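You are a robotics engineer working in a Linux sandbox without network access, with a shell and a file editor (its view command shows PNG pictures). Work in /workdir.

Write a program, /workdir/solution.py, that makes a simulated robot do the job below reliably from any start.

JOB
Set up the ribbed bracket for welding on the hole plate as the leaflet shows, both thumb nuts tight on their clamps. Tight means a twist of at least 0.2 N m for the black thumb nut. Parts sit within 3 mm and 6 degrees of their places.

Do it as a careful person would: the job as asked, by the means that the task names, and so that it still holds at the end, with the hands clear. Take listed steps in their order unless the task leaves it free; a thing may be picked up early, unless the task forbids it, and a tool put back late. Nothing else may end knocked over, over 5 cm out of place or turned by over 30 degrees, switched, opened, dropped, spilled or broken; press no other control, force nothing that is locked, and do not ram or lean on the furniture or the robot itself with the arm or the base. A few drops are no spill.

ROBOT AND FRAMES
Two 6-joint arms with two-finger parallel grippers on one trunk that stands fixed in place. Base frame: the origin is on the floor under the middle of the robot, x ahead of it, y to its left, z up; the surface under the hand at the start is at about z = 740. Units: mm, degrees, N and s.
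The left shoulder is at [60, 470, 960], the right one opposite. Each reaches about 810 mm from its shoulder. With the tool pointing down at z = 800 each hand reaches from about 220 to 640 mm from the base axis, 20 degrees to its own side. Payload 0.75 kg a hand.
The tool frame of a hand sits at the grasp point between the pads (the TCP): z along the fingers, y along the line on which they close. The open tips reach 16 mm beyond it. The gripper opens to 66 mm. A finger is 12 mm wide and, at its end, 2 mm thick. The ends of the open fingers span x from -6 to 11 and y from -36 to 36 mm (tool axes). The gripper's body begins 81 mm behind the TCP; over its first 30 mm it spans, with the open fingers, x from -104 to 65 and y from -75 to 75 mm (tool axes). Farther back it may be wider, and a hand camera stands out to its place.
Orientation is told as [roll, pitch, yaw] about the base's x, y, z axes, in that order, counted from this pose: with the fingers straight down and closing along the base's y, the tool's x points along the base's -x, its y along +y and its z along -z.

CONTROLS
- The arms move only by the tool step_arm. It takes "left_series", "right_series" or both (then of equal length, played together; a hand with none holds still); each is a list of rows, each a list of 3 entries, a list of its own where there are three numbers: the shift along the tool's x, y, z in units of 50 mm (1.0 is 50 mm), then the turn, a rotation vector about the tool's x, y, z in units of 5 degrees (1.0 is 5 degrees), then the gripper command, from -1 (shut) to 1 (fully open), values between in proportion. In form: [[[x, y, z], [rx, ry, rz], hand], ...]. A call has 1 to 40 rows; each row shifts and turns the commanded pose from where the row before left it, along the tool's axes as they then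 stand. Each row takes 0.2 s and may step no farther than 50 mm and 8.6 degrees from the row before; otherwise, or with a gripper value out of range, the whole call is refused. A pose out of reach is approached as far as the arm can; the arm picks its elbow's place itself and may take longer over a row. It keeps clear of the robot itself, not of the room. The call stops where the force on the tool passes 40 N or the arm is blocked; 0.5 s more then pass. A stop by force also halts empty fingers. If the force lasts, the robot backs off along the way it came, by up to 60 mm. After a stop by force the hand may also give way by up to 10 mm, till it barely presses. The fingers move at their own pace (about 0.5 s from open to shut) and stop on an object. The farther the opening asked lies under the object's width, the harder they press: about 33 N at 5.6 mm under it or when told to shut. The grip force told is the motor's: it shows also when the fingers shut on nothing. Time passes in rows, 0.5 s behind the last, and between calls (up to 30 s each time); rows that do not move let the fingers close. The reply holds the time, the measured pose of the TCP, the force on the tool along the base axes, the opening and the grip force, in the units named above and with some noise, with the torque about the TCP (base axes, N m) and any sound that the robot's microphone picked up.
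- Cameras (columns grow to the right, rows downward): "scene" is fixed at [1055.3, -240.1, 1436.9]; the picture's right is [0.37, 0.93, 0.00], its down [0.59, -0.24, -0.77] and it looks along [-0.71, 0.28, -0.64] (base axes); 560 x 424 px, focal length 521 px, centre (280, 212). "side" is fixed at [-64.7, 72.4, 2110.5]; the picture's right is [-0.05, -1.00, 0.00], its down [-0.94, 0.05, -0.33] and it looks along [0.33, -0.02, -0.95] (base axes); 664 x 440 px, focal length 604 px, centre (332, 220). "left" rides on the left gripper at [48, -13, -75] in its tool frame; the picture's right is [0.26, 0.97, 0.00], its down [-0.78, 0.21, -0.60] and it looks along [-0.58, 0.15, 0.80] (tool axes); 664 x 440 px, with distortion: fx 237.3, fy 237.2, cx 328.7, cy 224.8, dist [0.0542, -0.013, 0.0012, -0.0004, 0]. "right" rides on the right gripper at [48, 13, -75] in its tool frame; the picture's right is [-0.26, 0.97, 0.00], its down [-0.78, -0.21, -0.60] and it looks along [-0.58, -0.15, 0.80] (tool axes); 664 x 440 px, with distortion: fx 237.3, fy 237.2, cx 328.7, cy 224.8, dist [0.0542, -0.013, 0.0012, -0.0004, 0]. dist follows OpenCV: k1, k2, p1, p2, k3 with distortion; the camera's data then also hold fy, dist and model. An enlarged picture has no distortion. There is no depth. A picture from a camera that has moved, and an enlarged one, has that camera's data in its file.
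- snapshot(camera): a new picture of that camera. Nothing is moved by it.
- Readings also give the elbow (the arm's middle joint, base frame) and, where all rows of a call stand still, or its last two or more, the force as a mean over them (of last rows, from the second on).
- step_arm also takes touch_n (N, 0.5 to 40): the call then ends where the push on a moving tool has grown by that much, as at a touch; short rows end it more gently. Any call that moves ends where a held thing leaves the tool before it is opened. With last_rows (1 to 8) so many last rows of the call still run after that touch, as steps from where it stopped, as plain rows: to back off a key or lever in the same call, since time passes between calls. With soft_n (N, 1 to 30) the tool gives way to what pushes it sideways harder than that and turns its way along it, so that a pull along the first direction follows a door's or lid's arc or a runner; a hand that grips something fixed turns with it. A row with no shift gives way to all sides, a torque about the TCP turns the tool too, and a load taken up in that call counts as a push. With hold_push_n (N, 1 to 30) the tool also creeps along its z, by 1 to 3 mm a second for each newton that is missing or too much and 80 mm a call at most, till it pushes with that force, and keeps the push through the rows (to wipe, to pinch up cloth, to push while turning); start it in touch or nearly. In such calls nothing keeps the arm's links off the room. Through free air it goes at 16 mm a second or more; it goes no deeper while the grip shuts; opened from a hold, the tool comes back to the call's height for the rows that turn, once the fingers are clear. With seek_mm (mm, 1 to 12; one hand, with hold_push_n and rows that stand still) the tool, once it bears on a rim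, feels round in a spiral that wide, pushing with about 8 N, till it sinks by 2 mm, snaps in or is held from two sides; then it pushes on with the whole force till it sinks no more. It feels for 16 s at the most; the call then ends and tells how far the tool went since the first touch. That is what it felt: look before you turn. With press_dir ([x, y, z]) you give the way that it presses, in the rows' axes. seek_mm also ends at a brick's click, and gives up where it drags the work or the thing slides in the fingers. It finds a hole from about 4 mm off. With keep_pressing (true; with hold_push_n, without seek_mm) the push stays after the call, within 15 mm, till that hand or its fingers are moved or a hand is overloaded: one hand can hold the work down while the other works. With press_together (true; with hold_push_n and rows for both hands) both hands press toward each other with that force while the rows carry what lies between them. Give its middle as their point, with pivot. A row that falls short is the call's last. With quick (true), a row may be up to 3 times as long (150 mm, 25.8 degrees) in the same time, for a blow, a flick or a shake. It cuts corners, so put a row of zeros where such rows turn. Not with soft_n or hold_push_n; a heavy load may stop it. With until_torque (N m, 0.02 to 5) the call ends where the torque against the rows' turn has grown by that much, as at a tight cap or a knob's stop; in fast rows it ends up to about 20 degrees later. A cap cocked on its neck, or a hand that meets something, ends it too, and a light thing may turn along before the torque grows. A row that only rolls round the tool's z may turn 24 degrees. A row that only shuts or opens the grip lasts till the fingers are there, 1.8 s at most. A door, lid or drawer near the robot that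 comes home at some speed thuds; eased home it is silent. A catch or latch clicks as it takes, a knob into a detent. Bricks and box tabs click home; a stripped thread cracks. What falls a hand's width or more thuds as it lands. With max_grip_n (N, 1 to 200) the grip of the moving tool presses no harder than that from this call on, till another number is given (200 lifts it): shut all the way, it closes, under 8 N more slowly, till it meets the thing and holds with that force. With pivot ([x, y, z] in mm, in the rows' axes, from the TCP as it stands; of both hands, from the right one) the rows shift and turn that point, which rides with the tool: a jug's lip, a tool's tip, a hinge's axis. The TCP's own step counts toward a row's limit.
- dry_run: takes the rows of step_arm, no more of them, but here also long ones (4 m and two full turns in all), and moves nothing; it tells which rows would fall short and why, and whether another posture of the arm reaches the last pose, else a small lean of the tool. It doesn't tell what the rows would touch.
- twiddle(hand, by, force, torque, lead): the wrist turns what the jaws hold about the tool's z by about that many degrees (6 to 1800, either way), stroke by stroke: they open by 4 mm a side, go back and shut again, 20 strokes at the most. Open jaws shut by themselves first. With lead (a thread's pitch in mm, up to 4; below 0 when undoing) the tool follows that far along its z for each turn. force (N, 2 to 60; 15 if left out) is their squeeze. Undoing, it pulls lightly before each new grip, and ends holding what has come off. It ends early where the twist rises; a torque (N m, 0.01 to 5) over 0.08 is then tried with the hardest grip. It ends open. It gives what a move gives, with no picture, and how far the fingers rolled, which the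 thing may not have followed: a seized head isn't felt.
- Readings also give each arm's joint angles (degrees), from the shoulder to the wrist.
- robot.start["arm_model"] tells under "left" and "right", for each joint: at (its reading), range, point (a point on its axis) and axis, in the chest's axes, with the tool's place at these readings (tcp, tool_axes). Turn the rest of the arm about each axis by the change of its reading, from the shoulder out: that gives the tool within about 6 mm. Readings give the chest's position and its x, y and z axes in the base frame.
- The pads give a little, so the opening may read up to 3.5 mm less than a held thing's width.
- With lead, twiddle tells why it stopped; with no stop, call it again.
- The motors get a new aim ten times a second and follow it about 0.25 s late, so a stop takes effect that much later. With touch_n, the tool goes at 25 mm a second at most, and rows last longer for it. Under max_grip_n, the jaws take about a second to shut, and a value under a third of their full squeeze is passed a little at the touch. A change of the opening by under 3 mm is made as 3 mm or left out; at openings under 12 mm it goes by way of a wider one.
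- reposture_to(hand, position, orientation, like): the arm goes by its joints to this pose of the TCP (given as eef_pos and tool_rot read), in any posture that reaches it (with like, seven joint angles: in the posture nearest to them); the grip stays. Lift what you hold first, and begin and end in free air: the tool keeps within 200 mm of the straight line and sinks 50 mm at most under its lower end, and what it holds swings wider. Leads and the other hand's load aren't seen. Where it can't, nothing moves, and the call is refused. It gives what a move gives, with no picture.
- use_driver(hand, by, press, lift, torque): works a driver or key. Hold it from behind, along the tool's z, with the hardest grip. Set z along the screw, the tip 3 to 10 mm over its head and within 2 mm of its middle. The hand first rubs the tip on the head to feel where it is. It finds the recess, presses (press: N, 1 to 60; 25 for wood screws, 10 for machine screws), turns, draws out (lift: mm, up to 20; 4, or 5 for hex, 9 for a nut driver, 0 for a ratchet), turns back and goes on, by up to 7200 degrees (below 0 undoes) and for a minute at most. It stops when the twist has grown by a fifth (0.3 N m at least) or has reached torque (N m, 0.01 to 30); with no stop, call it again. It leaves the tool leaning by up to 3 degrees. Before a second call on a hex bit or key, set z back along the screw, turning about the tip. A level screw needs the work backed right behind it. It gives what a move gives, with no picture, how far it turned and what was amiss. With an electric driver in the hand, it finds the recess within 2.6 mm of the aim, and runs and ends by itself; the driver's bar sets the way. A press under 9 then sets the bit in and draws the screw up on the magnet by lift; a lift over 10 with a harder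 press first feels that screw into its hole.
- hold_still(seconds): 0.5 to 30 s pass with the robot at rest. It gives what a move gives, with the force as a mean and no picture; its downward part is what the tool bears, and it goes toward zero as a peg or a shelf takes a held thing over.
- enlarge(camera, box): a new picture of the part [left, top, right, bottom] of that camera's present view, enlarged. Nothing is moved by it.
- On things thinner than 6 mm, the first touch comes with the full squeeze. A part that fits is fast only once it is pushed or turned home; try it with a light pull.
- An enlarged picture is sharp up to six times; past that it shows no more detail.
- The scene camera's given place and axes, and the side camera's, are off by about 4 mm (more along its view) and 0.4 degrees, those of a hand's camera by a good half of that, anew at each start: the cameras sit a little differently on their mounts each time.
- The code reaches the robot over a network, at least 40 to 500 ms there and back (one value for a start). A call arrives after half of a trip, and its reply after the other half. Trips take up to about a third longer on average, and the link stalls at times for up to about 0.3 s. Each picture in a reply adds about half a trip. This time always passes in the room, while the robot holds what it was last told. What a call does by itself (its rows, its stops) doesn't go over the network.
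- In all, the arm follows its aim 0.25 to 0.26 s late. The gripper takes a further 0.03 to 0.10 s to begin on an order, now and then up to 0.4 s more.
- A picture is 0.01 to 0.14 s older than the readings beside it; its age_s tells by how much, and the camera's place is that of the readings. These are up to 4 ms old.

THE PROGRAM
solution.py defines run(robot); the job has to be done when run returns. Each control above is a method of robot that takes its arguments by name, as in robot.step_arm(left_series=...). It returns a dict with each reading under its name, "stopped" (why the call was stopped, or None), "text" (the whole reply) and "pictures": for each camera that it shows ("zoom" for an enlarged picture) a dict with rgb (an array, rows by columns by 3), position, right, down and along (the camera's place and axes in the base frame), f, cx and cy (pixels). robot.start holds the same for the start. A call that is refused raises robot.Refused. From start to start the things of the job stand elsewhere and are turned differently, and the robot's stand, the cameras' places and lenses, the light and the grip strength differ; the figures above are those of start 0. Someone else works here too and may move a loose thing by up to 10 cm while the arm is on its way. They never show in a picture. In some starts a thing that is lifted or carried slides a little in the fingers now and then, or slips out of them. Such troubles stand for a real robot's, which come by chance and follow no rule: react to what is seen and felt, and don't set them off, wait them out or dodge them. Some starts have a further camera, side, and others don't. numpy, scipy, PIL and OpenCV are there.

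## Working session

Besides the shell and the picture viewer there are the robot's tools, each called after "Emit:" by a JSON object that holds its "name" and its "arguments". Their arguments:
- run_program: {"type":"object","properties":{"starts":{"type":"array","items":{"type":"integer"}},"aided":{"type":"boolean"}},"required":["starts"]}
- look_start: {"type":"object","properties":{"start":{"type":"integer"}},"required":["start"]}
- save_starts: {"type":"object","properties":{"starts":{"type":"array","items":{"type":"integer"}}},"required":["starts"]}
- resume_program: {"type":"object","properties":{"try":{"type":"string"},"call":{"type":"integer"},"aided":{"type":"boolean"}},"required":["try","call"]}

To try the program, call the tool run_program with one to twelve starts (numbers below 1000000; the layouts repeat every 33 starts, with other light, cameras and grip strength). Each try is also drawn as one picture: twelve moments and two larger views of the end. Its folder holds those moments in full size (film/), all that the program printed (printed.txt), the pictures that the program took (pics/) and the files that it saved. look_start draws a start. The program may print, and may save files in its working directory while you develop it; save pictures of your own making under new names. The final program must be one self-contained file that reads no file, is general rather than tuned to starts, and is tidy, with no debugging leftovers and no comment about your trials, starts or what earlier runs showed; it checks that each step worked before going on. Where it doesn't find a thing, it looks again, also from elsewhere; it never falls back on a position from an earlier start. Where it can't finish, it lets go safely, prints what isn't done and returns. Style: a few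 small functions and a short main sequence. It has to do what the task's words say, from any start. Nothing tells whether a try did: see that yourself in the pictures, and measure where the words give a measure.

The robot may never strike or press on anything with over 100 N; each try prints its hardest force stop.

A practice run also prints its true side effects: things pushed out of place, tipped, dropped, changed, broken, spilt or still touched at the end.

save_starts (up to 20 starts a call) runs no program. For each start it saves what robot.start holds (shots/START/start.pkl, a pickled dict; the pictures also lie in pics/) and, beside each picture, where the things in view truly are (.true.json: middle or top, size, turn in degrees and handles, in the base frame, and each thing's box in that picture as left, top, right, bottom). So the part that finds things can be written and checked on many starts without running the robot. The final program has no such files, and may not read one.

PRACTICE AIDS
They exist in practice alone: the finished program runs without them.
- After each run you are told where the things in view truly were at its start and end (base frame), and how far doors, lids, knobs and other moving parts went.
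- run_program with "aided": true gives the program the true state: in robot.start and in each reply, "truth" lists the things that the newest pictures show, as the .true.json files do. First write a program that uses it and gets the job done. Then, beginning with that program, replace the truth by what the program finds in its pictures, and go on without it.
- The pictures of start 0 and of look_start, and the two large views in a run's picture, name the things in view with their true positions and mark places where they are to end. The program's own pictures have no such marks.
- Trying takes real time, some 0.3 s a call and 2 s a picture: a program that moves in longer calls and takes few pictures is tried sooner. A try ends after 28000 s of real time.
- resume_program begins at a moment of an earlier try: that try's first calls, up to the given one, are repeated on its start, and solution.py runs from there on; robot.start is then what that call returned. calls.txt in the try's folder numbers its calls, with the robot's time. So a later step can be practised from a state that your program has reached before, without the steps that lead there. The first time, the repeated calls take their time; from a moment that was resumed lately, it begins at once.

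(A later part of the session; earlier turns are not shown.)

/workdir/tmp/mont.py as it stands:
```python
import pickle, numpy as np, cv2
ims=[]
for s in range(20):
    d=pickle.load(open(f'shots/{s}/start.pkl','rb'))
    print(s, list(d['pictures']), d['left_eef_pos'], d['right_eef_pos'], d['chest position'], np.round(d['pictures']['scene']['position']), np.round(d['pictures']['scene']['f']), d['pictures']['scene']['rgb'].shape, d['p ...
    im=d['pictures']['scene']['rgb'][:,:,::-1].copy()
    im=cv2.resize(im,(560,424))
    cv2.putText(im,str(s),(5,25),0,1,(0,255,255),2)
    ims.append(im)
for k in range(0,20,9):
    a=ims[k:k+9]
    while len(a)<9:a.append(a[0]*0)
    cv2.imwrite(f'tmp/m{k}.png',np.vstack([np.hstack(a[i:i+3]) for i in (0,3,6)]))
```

```bash
cd /workdir && cat src/e_cell.py; sed -n 1,283p src/h_job.py | grep -v '#D$' | head -300
```

```text
# ---------------------------------------------------------------- the work cell: room, ways and viewpoints

SIGHT = unit(np.array([-0.3, 0, 1]))  # a ray of the hand's camera that passes well clear of the fingers
ATTITUDES = (turn(2, np.arange(0, 360, 15))[:, None, None] @ turn(1, np.arange(1, 82, 10))[:, None]
             @ turn(2, np.arange(0, 360, 30)) @ DOWN).reshape(-1, 4, 4)
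ROBOT_STAND = [(0, 0, 368, 2000, 835), (60, 470, 270, 260, 870), (60, -470, 270, 260, 870)]  # base frame: x, y, sizes, top
BULGES = [np.array([0, -lift - 0.55 * pull, 0.5 * lift + pull, 0, 0.5 * lift - 0.45 * pull, 0])
          for lift in (0, 10, 22) for pull in (0, 15, 40)]


class Relief:
    """The heights of all that stands on the table, on a grid of 1 mm; loose things may reach up to the floor anywhere."""
    LOW, SIZE, MARGINS = np.array([-460, -620]), np.array([800, 1240]), (0, 2, 4, 7, 12)

    def __init__(self, bodies, base, floor):
        heights = np.full(self.SIZE, TABLE, np.float32)
        stand = [(*apply(base, (x, y, 0))[:2], length, width, top + base[2, 3] - TABLE) for x, y, length, width, top in ROBOT_STAND]
        for x, y, length, width, height in FURNITURE + stand:
            (x0, x1), (y0, y1) = self.index(outline(length, width, 0, x, y)[[2, 0]])
            heights[x0:x1 + 1, y0:y1 + 1] = TABLE + height
        for shape, pose in bodies:
            points = apply(pose, shape.solid)
            np.maximum.at(heights, self.index(points), points[:, 2] + 0.2)
        self.levels = [cv2.morphologyEx(heights, cv2.MORPH_CLOSE, np.ones((3, 3)))]
        for grow in np.diff(self.MARGINS):
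            self.levels.append(cv2.dilate(self.levels[-1], cv2.getStructuringElement(cv2.MORPH_ELLIPSE, (2 * grow + 1,) * 2)))
        self.wide = np.maximum(cv2.dilate(heights, np.ones((81, 81))), floor)

    def index(self, points):
        return tuple(np.moveaxis((points[..., :2] - self.LOW + 0.5).clip(0, self.SIZE - 1).astype(int), -1, 0))

    def height(self, points, level=0):
        return self.levels[level][self.index(points)]

    def room(self, points):
        """How far each point is from the nearest thing, up to 12 mm; below zero inside one."""
        index, inner = self.index(points), (-np.inf, *self.MARGINS)
        return np.min([np.maximum(points[..., 2] - level[index], least + 0.9) for level, least in zip(self.levels, inner)], 0).clip(None, 12)

    def too_low(self, centres, radii):
        """By how much balls must rise to pass safely over everything."""
        return (self.wide[self.index(centres)] + radii + 3 - centres[..., 2]).max(-1).clip(0)


def into_leaflet(centres, radii=0.0):
    """How deep balls reach into the space where the leaflet may lean."""
    x, y, z = np.moveaxis(centres, -1, 0)
    return (np.min([(x - 160) * 0.866 - (z - TABLE) * 0.5, 300 - abs(y), 260 - z], 0) + radii).max(-1).clip(0)


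class Cell:
    """The two arms and all that is known of the parts."""

    def __init__(self, robot):
        self.robot, self.arms = robot, [Arm(robot, "left"), Arm(robot, "right")]
        self.arms[0].other, self.arms[1].other = self.arms[::-1]
        self.parts = [Part(kind) for kind, places in LEAFLET for _ in places]
        self.phantoms = {}

    def lying(self, *but):
        """The parts that are known to lie or stand somewhere."""
        return [part for part in self.parts if part.pose is not None and part not in (*but, *(arm.part for arm in self.arms))]

    def fixture(self, *but):
        return [(HOLE_PLATE, SAME)] + [part.body for part in self.lying(*but) if part.place is not None]

    def bodies(self, *but):
        return [(HOLE_PLATE, SAME)] + [part.body for part in self.lying(*but)]

    def rule_out(self, part, for_good=True):
        """Give up the belief that a part lies where it was seen; a pose that is listed twice is not taken up again."""
        if part in self.lying():
            self.phantoms.setdefault(part.kind, []).extend([part.pose] * (1 + for_good))
            part.lose()

    def relief(self, *but, also=()):
        floor = TABLE + max((part.kind.height for part in self.parts if part.place is None), default=0)
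        return Relief([*self.bodies(*but), *also], motion(self.arms[0].errors[:6]) @ self.arms[0].base, floor)

    def too_near(self, arm, q):
        """By how much postures of an arm come too near the other arm."""
        (centres, radii), (others, other_radii) = arm.balls(q), arm.other.balls(arm.other.q)
        return (radii[:, None] + other_radii + 20 - norm(centres[..., None, :] - others, axis=-1)).max((-1, -2)).clip(0)

    def way(self, arm, tool):
        """Paths up, across and down to a pose of the tool, no higher over things than need be."""
        relief, shares = self.relief(), np.linspace(0, 1, 41)[:, None]
        arcs = within_range(arm.q + shares * (arm.solve(tool) - arm.q) + np.sin(np.pi * shares) * np.array(BULGES)[:, None])
        balls = arm.balls(arcs)
        too_low = relief.too_low(*balls)
        best = np.argmin((too_low / 200 + into_leaflet(*balls) + self.too_near(arm, arcs)).sum(1) + norm(BULGES, axis=1))
        tools = arm.frames(arcs[best])[:, 6]
        along = np.r_[0, np.cumsum(norm(np.diff(tools[:, :3, 3], axis=0), axis=1))]
        tools[:, 2, 3] += (too_low[best] - 0.6 * abs(along - along[:, None])).max(1)
        return [within_range(path) for path in (arm.line(arm.pose, tools[0]), arm.solve(tools), arm.line(tools[-1], tool))]

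    def rise(self, arm):
        """Lift a hand clear of everything, and make sure of its commanded pose."""
        rise = self.way(arm, arm.pose)[0]
        arm.follow(paced(rise, 15), free=False)
        if not arm.in_step:
            arm.reposture(rise[-1])

    def travel(self, arm, tool, polite=False):
        """Bring the tool to a pose; the other arm is parked first, unless this one is to be polite."""
        if not polite:
            self.park(arm.other)
        if not arm.in_step:
            self.rise(arm)
        arm.follow(np.vstack([paced(path, 45 if arm.part is None else 30) for path in self.way(arm, tool)]))

    def park(self, arm):
        if abs(arm.q - PARKED).max() > 3:
            self.travel(arm, arm.frames(PARKED)[6], polite=True)

    def viewpoint(self, arm, target, distances, dislike):
        """A pose of the tool from which its camera sees the target, or None; dislike(rays, postures) ranks them."""
        tools, rays = np.repeat(ATTITUDES, len(distances), 0), np.repeat(ATTITUDES[:, :3, :3] @ SIGHT, len(distances), 0)
        further = np.tile(distances, len(ATTITUDES))
        tools[:, :3, 3] = target - tools[:, :3, :3] @ arm.mount[:3, 3] - further[:, None] * rays
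        q = arm.solve(tools)
        cost = strain(q) + dislike(rays, q) + abs(further - distances[0]) / 60 + abs(q - arm.q).max(1) / 60
        best = np.argsort(cost)[:min(np.isfinite(cost).sum(), 600)]
        balls = arm.balls(q[best])
        clear = self.relief().too_low(*balls) + into_leaflet(balls[0], balls[1] + 15) + self.too_near(arm, q[best]) == 0
        return tools[best[clear][0]] if clear.any() else None

    def look(self, arm, points):
        """A view of the points from where the hand is."""
        picture = arm.picture(points)
        return View(picture, arm.pose @ arm.mount, arm.blocks()[:len(FINGER_BLOCKS)] + arm.other.blocks())

    def go_and_look(self, arm, points, distances, dislike):
        self.park(arm.other)
        tool = self.viewpoint(arm, points.mean(0), distances, dislike)
        if tool is None:
            return None
        try:
            self.travel(arm, tool)
        except Mishap:
            self.rise(arm)
            return None
        return self.look(arm, points)


def looking_down(rays, q):
    return angle(rays, -UP) / 10


def looking_along(way, roll=None):
    return lambda rays, q: angle(rays, unit(np.array(way))) / 8 + (0 if roll is None else abs(q[:, 5] - roll) / 20)


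# ---------------------------------------------------------------- finding the station and learning the arms

def station_views(cell, area):
    """Views in the base frame and how far off they may be: from the fixed cameras first, then from the hands."""
    for camera in ("scene", "side"):
        if camera in cell.robot.start["pictures"]:
            pose = camera_pose(cell.robot.start["pictures"][camera])
            yield View(picture_of(cell.robot, camera, pose, area), pose), doubt(6, (0.5, 0.5, 3))
    for arm in cell.arms:
        view = cell.go_and_look(arm, apply(arm.base, area), (420, 480), looking_down)
        cell.park(arm)
        if view:
            view.pose = inv(arm.base) @ view.pose
            yield view, doubt(15, 3)


def find_station(cell):
    """Find the hole plate roughly, and so the station's frame."""
    spots = grid((380, -220), (660, 180), 8, 765)
    for view, spread in station_views(cell, np.c_[outline(420, 690, 0, 520, -20), [765] * 4]):
        guesses = [pose for _, pose in sweep(view, HOLE_PLATE, turn(2, np.arange(-12, 13, 4)), spots, 8)[:4]]
        found, guess = max(((fit(view, [(HOLE_PLATE, g)], g[:3, 3], spread), g) for g in guesses), key=lambda pair: pair[0].score)
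        note("station", "", found, view, [(HOLE_PLATE, guess)])  #D
        if found.score > 0.42:
            pose = found.motion @ guess
            for arm in cell.arms:
                arm.base = inv(shift(*pose[:3, 3]) @ turn(2, rotvec(pose[:3, :3])[2]))
            return
    raise Mishap("the hole plate was not found")


def calibrate(cell, arm):
    """Learn the arm's errors by looking at the hole plate from several sides."""
    side, seen = -arm.side, 0
    looks = [((0.2, 0.2 * side, -1), None, 300), ((0.3, 0.3 * side, -1), 80 * side, 240), ((0.4, side, -0.7), None, 330),
             ((1, 0.1 * side, -0.8), -70 * side, 260), ((0.1, 0.5 * side, -1), -150 * side, 230),
             ((0.5, 0.5 * side, -1), None, 200), ((0.3, 0, -1), None, 380), ((0, 0.6 * side, -1), None, 380)]
    for way, roll, distance in looks:
        distances = (distance, distance + 60, distance + 120) if seen else (360, 420)
        view = cell.go_and_look(arm, HOLE_PLATE.corners * (1.05 if seen else 1.3), distances, looking_along(way, roll))
        seen += bool(view and arm.register(view, cell.fixture()))
        if seen == 6:
            break
    if seen < 3:
        raise Mishap(f"the {arm.name} hand's camera does not make out the hole plate")


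def wake_up(cell):
    for arm in cell.arms:
        arm.reposture(PARKED)
        arm.grip(OPEN)
        for waist in (10, 20, -10, 0):
            if arm.find_fingertips():
                break
            arm.reposture(PARKED + [waist * arm.side, 0, 0, 0, -waist, 0])
    find_station(cell)


def survey_views(cell, arm):
    """Views from above, till nearly all of the arm's half of the table has been seen twice."""
    spots = grid(*TABLE_AREA, 20, TABLE + 10)
    spots = spots[(arm.side * spots[:, 1] > 0) & (into_leaflet(spots[:, None] - [50, 0, 0]) == 0)]
    patches, nearness = spots[:, None] + np.c_[circle(24)[::10], np.zeros(4)], np.exp(-(norm(spots - spots[:, None], axis=2) / 90) ** 2)
    owed = np.where((abs(spots[:, 1]) < 480) & (spots[:, 0] < 220), 2, 1)
    while (need := nearness @ owed.clip(0) ** 2).max() > 11:
        target = np.argmax(need * RANDOM.uniform(0.9, 1, len(spots)))
        view = cell.go_and_look(arm, np.c_[outline(240, 240), np.zeros(4)] + spots[target], (330, 400, 480), looking_down)
        owed -= (nearness[target] > 0.9) | (view.sees(patches).all(1) if view else nearness[target] > 0.6)
        if view:
            yield view


# ---------------------------------------------------------------- picking up

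def surroundings(kind, poses, margin):
    """Points around a part in each of the poses, for a picture to take in."""
    corners = np.vstack([apply(pose, kind.shape.corners) for pose in poses])
    return np.vstack([corners + (x, y, 0) for x, y in outline(2 * margin, 2 * margin)])


def check_way_round(view, part, score, others):
    """Make sure which way round a part lies, by its telltale edges; those out of sight count by the score of the whole."""
    kind, poses, scores = part.kind, part.pose @ [SAME, *FLIPS[part.kind]], []
    for pose in poses:
        found = fit(view, [(TELLTALES[kind], pose)], part.middle, doubt(0.3, 0.3), [(kind.shape, pose), *others])
        in_sight = kind in (CLAMP, RIB) or found.count > 40 and pose[2, 2] < 0.7
        scores.append(found.score if in_sight else 0.55 * score)
    if np.argmax(scores):
        part.pose = poses[np.argmax(scores)]
        raise Mishap(f"the {kind.name} lies another way round")


def look_closely(cell, arm, part):
    """How a lying part has to be moved to where the hand's camera sees it; a part that is not there is lost."""
    kind, others = part.kind, cell.bodies(part)
    view = cell.look(arm, surroundings(kind, [part.pose], 22))
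    for sideways in (3, 9):
        found = fit(view, [part.body], part.middle, resting_doubt(kind, part.pose, sideways) + doubt((0, 0, 2), 0), others)
        if found.score > 0.48 and found.count > 40:
            part.pose, part.last_pose = found.motion @ part.pose, None
            if kind in FLIPS and (kind is not RIB or abs(unit(view.pose[:3, 3] - part.middle) @ part.pose[:3, 1]) > 0.4):
                check_way_round(view, part, found.score, others)
            return found.motion
    cell.rule_out(part, for_good=found.score < 0.38)
    raise Mishap(f"the {kind.name} is not where it was seen")


def come_over(cell, arm, part, tool):
    """Bring the open hand over a pose at a part and look; tells where that pose is, as the camera sees the part."""
    arm.opening = OPEN
    cell.travel(arm, shift(0, 0, HOVER) @ tool, polite=part is arm.other.part)
    for _ in range(3):
        before, tool = tool, look_closely(cell, arm, part) @ tool
        if norm(gap(before, tool)) < 7:
            break
        arm.move(shift(0, 0, HOVER) @ tool)
    if not np.isfinite(tool_costs(arm, tool[None], 0, None)[0]):
        raise Mishap(f"the {part.kind.name} has to be taken in another way")
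    return tool


def take_hold(cell, arm, part, grasp, tool):
    """Go down on a part and close the fingers on it."""
    tool, arm.opening = come_over(cell, arm, part, tool), grasp.opening
    clearance = apply(part.pose, part.kind.shape.corners)[:, 2].max() - apply(tool, TIP)[2] + 7
    arm.settle(shift(0, 0, clearance) @ tool, TIP[None], 1.5, 4)
    if arm.settle(tool, TIP[None], 1.5, 1.5, free=False) > 2.5:
        raise Mishap(f"the fingers do not get down to the {part.kind.name}")
    if apply(tool, HULL)[:, 2].min() < TABLE + 2.5:
        arm.move(shift(0, 0, -4) @ tool, 4, free=False)
    arm.grip(0)
    if not max(grasp.width / 2, grasp.width - 5) < arm.width < grasp.width + 2:
        arm.grip(grasp.opening)
        cell.rule_out(part, for_good=False)
        raise Mishap(f"the fingers missed the {part.kind.name}")
    arm.grasp = grasp
    miss = inv(arm.pose) @ tool
    arm.take_part(part, shift(0, -miss[1, 3], 0) @ miss @ inv(grasp.pose) @ grasp.approach @ inv(tool) @ part.pose)


def hold_doubts(arm):
    """Doubts on how a part sits in the hand: as it was taken, slid down or swung between the pads, or anyhow."""
    closing = arm.pose[:3, 1]
    level = unit(np.cross(closing, UP))
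    axes = frame(np.c_[level, closing, np.cross(level, closing)])
    return doubt((1, 0.6, 1), (0.5, 1.5, 0.6), axes), doubt((1.5, 0.6, 5), (0.6, 6, 0.8), axes), doubt((7, 1, 7), (3, 15, 3), axes)


def check_web(cell, view, held):
    """Till the first rib braces it, the web stands loose; once it has been tipped, it no longer counts as fitted."""
    web = [part for part in cell.parts if part.place is not None][-1]
    if web.kind is WEB:
        found = fit(view, [web.body], web.pose[:3, 3], doubt(0.4, (0.3, 12, 0.3)), [*cell.fixture(web), held])
        fallen = found.score < 0.42
        if fallen or angle(found.motion[:3, 2], UP) > 7:
            web.place, web.pose = None, found.motion @ web.pose
            if fallen:
                web.lose()
            raise Setback


def watch(cell, arm, place=None):
    """Measure how the part sits in the hand; near its place, the camera is first set right on the fixture."""
    kind, fixture, pose = arm.part.kind, cell.fixture(arm.part), arm.pose @ arm.hold
    view = cell.look(arm, surroundings(kind, [pose], 14) if place is None else surroundings(kind, [pose, place], 50 - kind.shape.radius / 3))
    if place is not None:
        arm.register(view, fixture, [(kind.shape, pose)])
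        if kind is RIB:
            check_web(cell, view, (kind.shape, pose))
    body, fits = (kind.shape, arm.pose @ arm.first_hold), []
    for spread in hold_doubts(arm):
        if len(fits) < 2 or max(found.score for found in fits) < 0.6:
            fits.append(fit(view, [body], arm.pose[:3, 3], spread, fixture))
    found = max(fits, key=lambda found: found.score - 0.04 * fits.index(found))
    if found.score < 0.4:
        raise Mishap(f"the {kind.name} is not to be made out in the hand")
    arm.part.pose = found.motion @ body[1]
    arm.hold = inv(arm.pose) @ arm.part.pose
    if found is not fits[0]:
        arm.first_hold = arm.hold


def let_go(arm):
    """Leave the held part where it is."""
    arm.forget_part()
    arm.relax()
    arm.grip(arm.grasp.opening)


def withdraw(arm):
    arm.move(shift(0, 0, HOVER) @ arm.pose, 15, free=False)


def lift(cell, arm):
    """Take the weight of the part in the hand, from the table or from the other hand."""
    if arm.part is arm.other.part:
        arm.load = arm.part.kind.mass
        arm.relax()
        let_go(arm.other)
        withdraw(arm.other)
        cell.park(arm.other)
    else:
        start, arm.load = arm.pose, arm.part.kind.mass
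        arm.move(shift(0, 0, 35) @ start, 10, free=False)
    watch(cell, arm)


def tow(cell, part, arm, tool, hole, pull):
    """Pull a part along, with the shut fingertips pressed into a hole of it; then it has to be looked for again."""
    hole = apply(inv(part.pose), hole)
    tool = come_over(cell, arm, part, tool)
    arm.grip(0)
    arm.settle(shift(0, 0, 7) @ tool, TIP[None], 1, 2.5)
    arm.lead(paced(arm.line(arm.pose, shift(0, 0, -3) @ tool), 4), press=3)
    start = aim = arm.pose
    with suppress(Halt):
        for most in (norm(pull), 25, 15):
            missing = (pull - gap(start, arm.pose)[:3]) * [1, 1, 0]
            before, aim = aim, shift(*missing * min(1, most / norm(missing))) @ aim
            arm.lead(paced(arm.line(before, aim), 5), press=3 + 22 * part.kind.mass)
        arm.relax()
    part.pose = towed(part.kind, part.pose, apply(part.pose, hole), gap(start, arm.pose)[:3] * [1, 1, 0])
    withdraw(arm)
    cell.rise(arm)
    part.lose()


# ---------------------------------------------------------------- putting down and fitting

def tool_over(arm, place, height):
    """The pose of the tool that has the held part at a height over its place."""
    return shift(0, 0, height) @ nearest_twin(arm.part.kind, place, arm.pose @ arm.hold) @ inv(arm.hold)


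def height_over(arm, place):
    return apply(arm.pose @ arm.hold, arm.part.kind.shape.middle)[2] - apply(place, arm.part.kind.shape.middle)[2]


def line_up(cell, arm, place, height):
    """Hold the part at a height right over its place, as the camera sees it."""
    kind = arm.part.kind
    for _ in range(2):
        watch(cell, arm, place)
        arm.settle(tool_over(arm, place, height), apply(arm.hold, kind.shape.corners), kind.play, 2.5, free=height > kind.entry + 2)


def release_height(cell, arm, place):
    """How far over its place the part has to be let go for the fingertips to stay clear."""
    skins = gripper_skin(np.array([arm.grasp.width, arm.grasp.opening]))[:, SKIN[:, 2] > 0]
    tips = apply(tool_over(arm, place, 0), skins.reshape(-1, 3))
    return float(np.clip((cell.relief(arm.part).height(tips, 1) + 0.5 - tips[:, 2]).max(), 0, arm.part.kind.drop))


def misses_web(arm, place, height):
    """Whether a rib's slot is about to miss the web; put right while it bears on it, the rib would drag the web over."""
    return arm.part.kind is RIB and 23.2 < height < 30 and abs(gap(tool_over(arm, place, height), arm.pose)[0]) > 1.5


def sink(arm, place, end, most):
    """Lower the part step by step to a height over its place; where it lags, press straight down with up to so many newtons."""
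    height, press = height_over(arm, place), 0
    while height > end + 1.2 and press <= most:
        aim = max(height - (2.5 if press else 8), end - 2.5)
        arm.move(tool_over(arm, place, aim), 6, free=False, press=press)
        height = height_over(arm, place)
        press = max(press + (2.5 if height > aim + 1.5 else -2.5), 0)
        if misses_web(arm, place, height):
            arm.move(shift(0, 0, 3) @ arm.pose, 6, free=False)
            break
    return height <= end + 1.2


def loosen(arm):
    """Open the fingers a little for a moment, so that a part that has wedged can settle by its own weight."""
    arm.load = 0.0
    arm.relax()
    arm.grip(arm.width + 6)
    arm.grip(0)
    arm.load = arm.part.kind.mass


def insert(cell, arm, place):
    """Lower the part into its place; where it catches, ease it up, line it up anew and try a little aside."""
    kind = arm.part.kind
    for tries in range(6):
        height = min(height_over(arm, place) + 4.5, kind.entry + 5)
        if tries:
            arm.move(tool_over(arm, place, height), 6, free=False)
        line_up(cell, arm, place, height)
        end, aside = release_height(cell, arm, place), 0.3 * tries * kind.play * circle(2)[RANDOM.integers(40)]
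        if sink(arm, shift(*aside, 0) @ place, end, 5 + 1.5 * tries) and kind.entry > 10:
            return
        if kind is WEB and tries % 2:
            loosen(arm)
        watch(cell, arm, place)
        sideways, upward = misfit(kind, arm.part.pose, shift(0, 0, end / 2) @ place)
        if upward < 2.2 + end / 2 + tries * kind.entry / 100 and sideways < 3:
            return
    raise Mishap(f"the {kind.name} does not go in")


def look_at_place(cell, arm, part, place):
    """Measure how a part that has been let go sits at its place; if it is not there, it is lost."""
    kind, others = part.kind, cell.fixture(part)
    view = cell.look(arm, surroundings(kind, [place], 50 - kind.shape.radius / 3))
    twin = nearest_twin(kind, place, part.pose)
    arm.register(view, others, [(kind.shape, twin)])
    yaw = 0.01 if spins_freely(kind, place) else 1
    snug, loose = doubt((0.6, 0.6, 1.5), (0.4, 0.4, yaw)), doubt((1, 1, 2), (1.5, 1.5, 2 * yaw))
    options = [(twin, snug), (twin, loose)] + [(part.pose, loose)] * (not sits(part, place))
    fits = [(fit(view, [(kind.shape, pose)], apply(pose, kind.shape.middle), spread, others), pose) for pose, spread in options]
    found, pose = max(fits, key=lambda pair: pair[0].score + 0.12 * (pair[0].spread is snug and kind is not NUT))
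    part.pose = found.motion @ pose
    if found.score < 0.4:
        part.lose()
        raise Mishap(f"the {kind.name} is not to be seen in its place")


def seat(cell, arm, place):
    """Get the held part from over its place into it, let go and check; a part that is well in is not pulled out again."""
    part = arm.part
    try:
        insert(cell, arm, place)
    except Mishap as mishap:
        if not arm.part or height_over(arm, place) > max(part.kind.entry - 6, 1.2):
            raise
    let_go(arm)
    withdraw(arm)
    arm.grip(OPEN)
    look_at_place(cell, arm, part, place)
    if not sits(part, place):
        raise Mishap(f"the {part.kind.name} does not sit in its place")


def set_down(cell, arm, tool):
    if norm(gap(arm.pose, tool)[[0, 1, 3, 4, 5]]) > 1:
        cell.travel(arm, shift(0, 0, 25) @ tool)
    arm.move(shift(0, 0, -8) @ tool, 5, free=False)
    let_go(arm)
    withdraw(arm)
```

```bash
cd /workdir && for s in 80 83 88 89 90; do echo $s $(ls runs/035_start$s/pics | tail -1) $(stat -c %y runs/035_start$s/pics | cut -c12-19); cat runs/035_start$s/printed.txt; done; cat runs/035_start81/calls.txt | awk '{printf "%s:%s:%s ", $1,int($2),substr($4,1,1)} END{print ""}' | tr ' ' '\n' | sed -n 440,640p | tr '\n' ' '; sed -n 80,200p src/z_debug.py
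```

```text
80 093_zoom.png 17:03:42
83 104_zoom.png 17:07:02
88 092_zoom.png 17:07:12
89 097_zoom.png 17:07:07
90 100_zoom.png 17:07:02
440:1031:s 441:1031:e 442:1041:s 443:1043:s 444:1044:s 445:1053:s 446:1055:s 447:1057:s 448:1058:s 449:1058:e 450:1068:s 451:1070:s 452:1072:s 453:1081:s 454:1083:s 455:1084:s 456:1086:s 457:1086:e 458:1096:s 459:1098:s 460:1100:s 461:1109:s 462:1111:s 463:1112:s 464:1113:s 465:1114:e 466:1123:s 467:1126:s 468:1127:s 469:1130:s 470:1132:s 471:1135:s 472:1138:s 473:1141:s 474:1144:s 475:1147:s 476:1150:s 477:1151:s 478:1152:s 479:1153:e 480:1163:s 481:1165:s 482:1166:s 483:1169:s 484:1172:s 485:1174:s 486:1176:s 487:1177:s 488:1178:e 489:1181:s 490:1182:s 491:1183:r 492:1188:s 493:1188:e 494:1191:s 495:1193:s 496:1195:s 497:1197:s 498:1197:e 499:1203:s 500:1204:e 501:1206:s 502:1208:s 503:1209:s 504:1210:e 505:1213:s 506:1213:e 507:1215:s 508:1216:s 509:1219:s 510:1220:s 511:1221:e 512:1223:s 513:1225:s 514:1226:s 515:1235:s 516:1236:e 517:1238:s 518:1240:s 519:1242:s 520:1243:s 521:1245:s 522:1246:e 523:1250:s 524:1251:e 525:1253:s 526:1255:s 527:1255:e 528:1258:s 529:1260:s 530:1262:s 531:1264:s 532:1264:e 533:1267:s 534:1267:e 535:1269:s 536:1270:e 537:1272:s 538:1274:s 539:1276:s 540:1278:s 541:1278:e 542:1280:s 543:1283:s 544:1286:s 545:1289:s 546:1291:s 547:1292:s 548:1294:s 549:1304:s 550:1305:s 551:1306:e 552:1308:s 553:1309:s 554:1312:s 555:1314:s 556:1316:s 557:1319:s 558:1320:s 559:1322:s 560:1324:s 561:1326:s 562:1328:s 563:1328:e 564:1330:s 565:1331:s 566:1333:s 567:1334:s 568:1336:s 569:1339:s 570:1341:s 571:1343:s 572:1343:e 573:1347:s 574:1347:e 575:1350:s 576:1351:e 577:1384:s 578:1385:e 579:1386:e 580:1404:s 581:1405:e 582:1406:e 583:1424:s 584:1424:e 585:1425:e 586:1429:s 587:1430:e 588:1433:s 589:1434:e 590:1438:s 591:1438:e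 592:1442:s 593:1443:e 594:1446:s 595:1447:e 596:1451:s 597:1452:e 598:1456:s 599:1456:e 600:1460:s 601:1461:e 602:1465:s 603:1466:e 604:1469:s 605:1470:e 606:1475:s 607:1475:e 608:1481:s 609:1485:s 610:1486:e 611:1490:s 612:1490:e 613:1494:s 614:1494:e 615:1499:s 616:1499:e 617:1503:s 618:1504:e 619:1508:s 620:1508:e 621:1511:s 622:1512:e 623:1516:s 624:1517:e 625:1520:s 626:1521:e 627:1525:s 628:1525:e 629:1529:s 630:1529:e 631:1566:s 632:1570:s 633:1571:e 634:1571:e 635:1593:s 636:1594:e 637:1594:e 638:1616:s 639:1616:e 640:1617:e def Cell(robot):
    return restore(robot) if resuming(robot) else RealCell(robot)


def install(cell, kind, place):
    if not any(part.kind is kind and part.place is not None and np.allclose(part.place, place) for part in cell.parts):
        checkpoint(cell, kind.name)
        try:
            real_install(cell, kind, place)
        except Mishap as mishap:
            if kind not in (NUT, RIB, BOSS, CLAMP) or not DEV.get("go on", True):
                raise
            say("SKIPPED", mishap)
            print("SKIPPED", mishap)
            recover(cell, True)
            for part in cell.parts:
                part.failures = 0
                if part.kind is kind and part.place is None and part.pose is not None and engaged(part, place):
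                    part.place = place
        if resuming(cell.robot):
            raise Mishap("the resumed step is over")


real_screw = screw


def screw(cell, arm, place, degrees):
    real_screw(cell, arm, place, degrees)
    if resuming(cell.robot):
        raise EOFError("resumed step over")


def prepare(cell):
    if not resuming(cell.robot):
        real_prepare(cell)


class Recorder:
    """Passes calls on and keeps the replies, so that a try can be replayed without the robot."""

    def __init__(self, robot, calls=0):
        self.inner, self.start, self.Refused, self.calls, self.t, self.truth = robot, robot.start, robot.Refused, calls, 0, None
        self.file, self.origin = open("replies.pkl", "wb"), np.zeros(3)
        self.keep("start", {}, robot.start)

    def keep(self, name, args, reply):
        slim = dict(reply)
        slim["pictures"] = {k: dict(p, rgb=cv2.imencode(".png", p["rgb"], [cv2.IMWRITE_PNG_COMPRESSION, 1])[1]) for k, p in reply.get("pictures", {}).items()}
        pickle.dump((name, args, slim), self.file)
        self.file.flush()
        self.t = reply.get("t", self.t)
        self.truth = reply.get("truth") or self.truth
        for t in self.truth or []:
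            if "web" in t["name"] and not self.origin.any():
                self.origin = np.r_[np.add(t["centre"][:2], (20, -290)), 765]

    def __getattr__(self, name):
        def call(**args):
            if DEV.get("lock"):
                DEV.pop("lock").close()
            LIBC.malloc_trim(0)
            reply = getattr(self.inner, name)(**args)
            self.calls += 1
            self.keep(name, args, reply)
            if reply.get("stopped"):
                say("STOPPED", name, reply["stopped"])
            for line in reply.get("text", "").splitlines():
                if "sound" in line or "heard" in line or "out of reach" in line:
                    say("SOUND", line)
            return reply
        return call


def develop(body):
    def run(robot):
        DEV["robot"] = robot = Recorder(robot)
        try:
            body(robot)
        except Exception:
            say(traceback.format_exc())
            print(traceback.format_exc()[-600:])
        pickle.dump(TRACE, open("trace.pkl", "wb"))
        say("end")
    return run


ARM_STATE = "base command hold first_hold errors covariance trim opening load checked_at in_step mount told_mount".split()


def checkpoint(cell, label):
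    r = DEV["robot"]
    kinds = {k.name: k for k, _ in LEAFLET}
    state = dict(t=r.t, pos=cell.arms[0].reading[:3, 3] + cell.arms[1].reading[:3, 3], lenses=cell.robot.start["pictures"],
                 arms=[dict({k: getattr(a, k) for k in ARM_STATE}, part=a.part and cell.parts.index(a.part),
                            grasp=a.grasp and dict(a.grasp.__dict__)) for a in cell.arms],
                 parts=[(p.pose, p.place, p.failures, p.tight) for p in cell.parts], label=label, last=[p.last_pose for p in cell.parts], origin=r.origin)
    state["lenses"] = {k: dict(p, rgb=np.zeros(p["rgb"].shape[:2] + (0,))) for k, p in state["lenses"].items()}
    pickle.dump(state, open(f"state_{r.t:.1f}.pkl", "wb"))
    say("CHECKPOINT", label, "call", r.calls)
    pickle.dump(TRACE, open("trace.pkl", "wb"))


def resuming(robot):
    return robot.start["t"] > 1


def restore(robot):
    import glob
    where = np.add(robot.start["left_eef_pos"], robot.start["right_eef_pos"])
    files = [f for f in glob.glob("/workdir/runs/*/state_*.pkl") if abs(float(f.split("state_")[1][:-4]) - robot.start["t"]) < 3]
    states = [pickle.load(open(f, "rb")) for f in sorted(files, key=lambda f: -os.path.getmtime(f))]
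    state = min(states, key=lambda s: round(norm(s["pos"] - where), 1))
    say("RESUMED", state["label"], state["t"], robot.start["t"], norm(state["pos"] - where))
    robot.start = dict(robot.start, pictures=state["lenses"])
    cell = RealCell(robot)
    for p, (p.pose, p.place, p.failures, p.tight) in zip(cell.parts, state["parts"]):
        p.place = next((q for k, places in LEAFLET for q in places if k is p.kind and p.place is not None and np.allclose(q, p.place)), None)
    for arm, s in zip(cell.arms, state["arms"]):
        arm.__dict__.update(s)
        arm.part = None if s["part"] is None else cell.parts[s["part"]]
        if s["grasp"]:
```

```bash
cd /workdir && cat mont.py | head -30; python3 - <<'E'
import cv2,numpy as np
ns=[493,498,500,504,506,511,516,522,524,527,532,534,536,541,551,563,572,574,576,579]
ims=[]
for n in ns:
    im=cv2.imread(f'/workdir/runs/035_start81/pics/{n:03d}_zoom.png')
    im=cv2.resize(im,(400,265),interpolation=cv2.INTER_AREA); cv2.putText(im,str(n),(5,20),0,.7,(0,255,255),2); ims.append(im)
cv2.imwrite('/workdir/tmp/m.png',np.vstack([np.hstack(ims[i:i+4]) for i in range(0,20,4)]))
E
```

```text
import pickle,sys,cv2,numpy as np
def mont(ims,f,cols=2,size=(664,440)):
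    ims=[cv2.resize(i,size,interpolation=cv2.INTER_AREA) if i.shape[1::-1]!=size else i for i in ims]
    while len(ims)%cols: ims.append(ims[0]*0)
    cv2.imwrite(f,np.vstack([np.hstack(ims[i:i+cols]) for i in range(0,len(ims),cols)]))
if __name__=='__main__':
    L={e['name']:e for e in pickle.load(open(sys.argv[1],'rb'))}
    ims=[]
    for n in sys.argv[3:]:
        im=L[n]['pic']['rgb'][:,:,::-1].copy(); cv2.putText(im,n,(5,20),0,.7,(0,255,255),2); ims.append(im)
    mont(ims,sys.argv[2])[ WARN:0@0.006] global loadsave.cpp:275 findDecoder imread_('/workdir/runs/035_start81/pics/493_zoom.png'): can't open/read file: check file path/integrity
Traceback (most recent call last):
  File "<stdin>", line 6, in <module>
cv2.error: OpenCV(4.12.0) /io/opencv/modules/imgproc/src/resize.cpp:4208: error: (-215:Assertion failed) !ssize.empty() in function 'resize'
```

View /workdir/tmp/m.png

```text
The path /workdir/tmp/m.png does not exist. Please provide a valid path.
```

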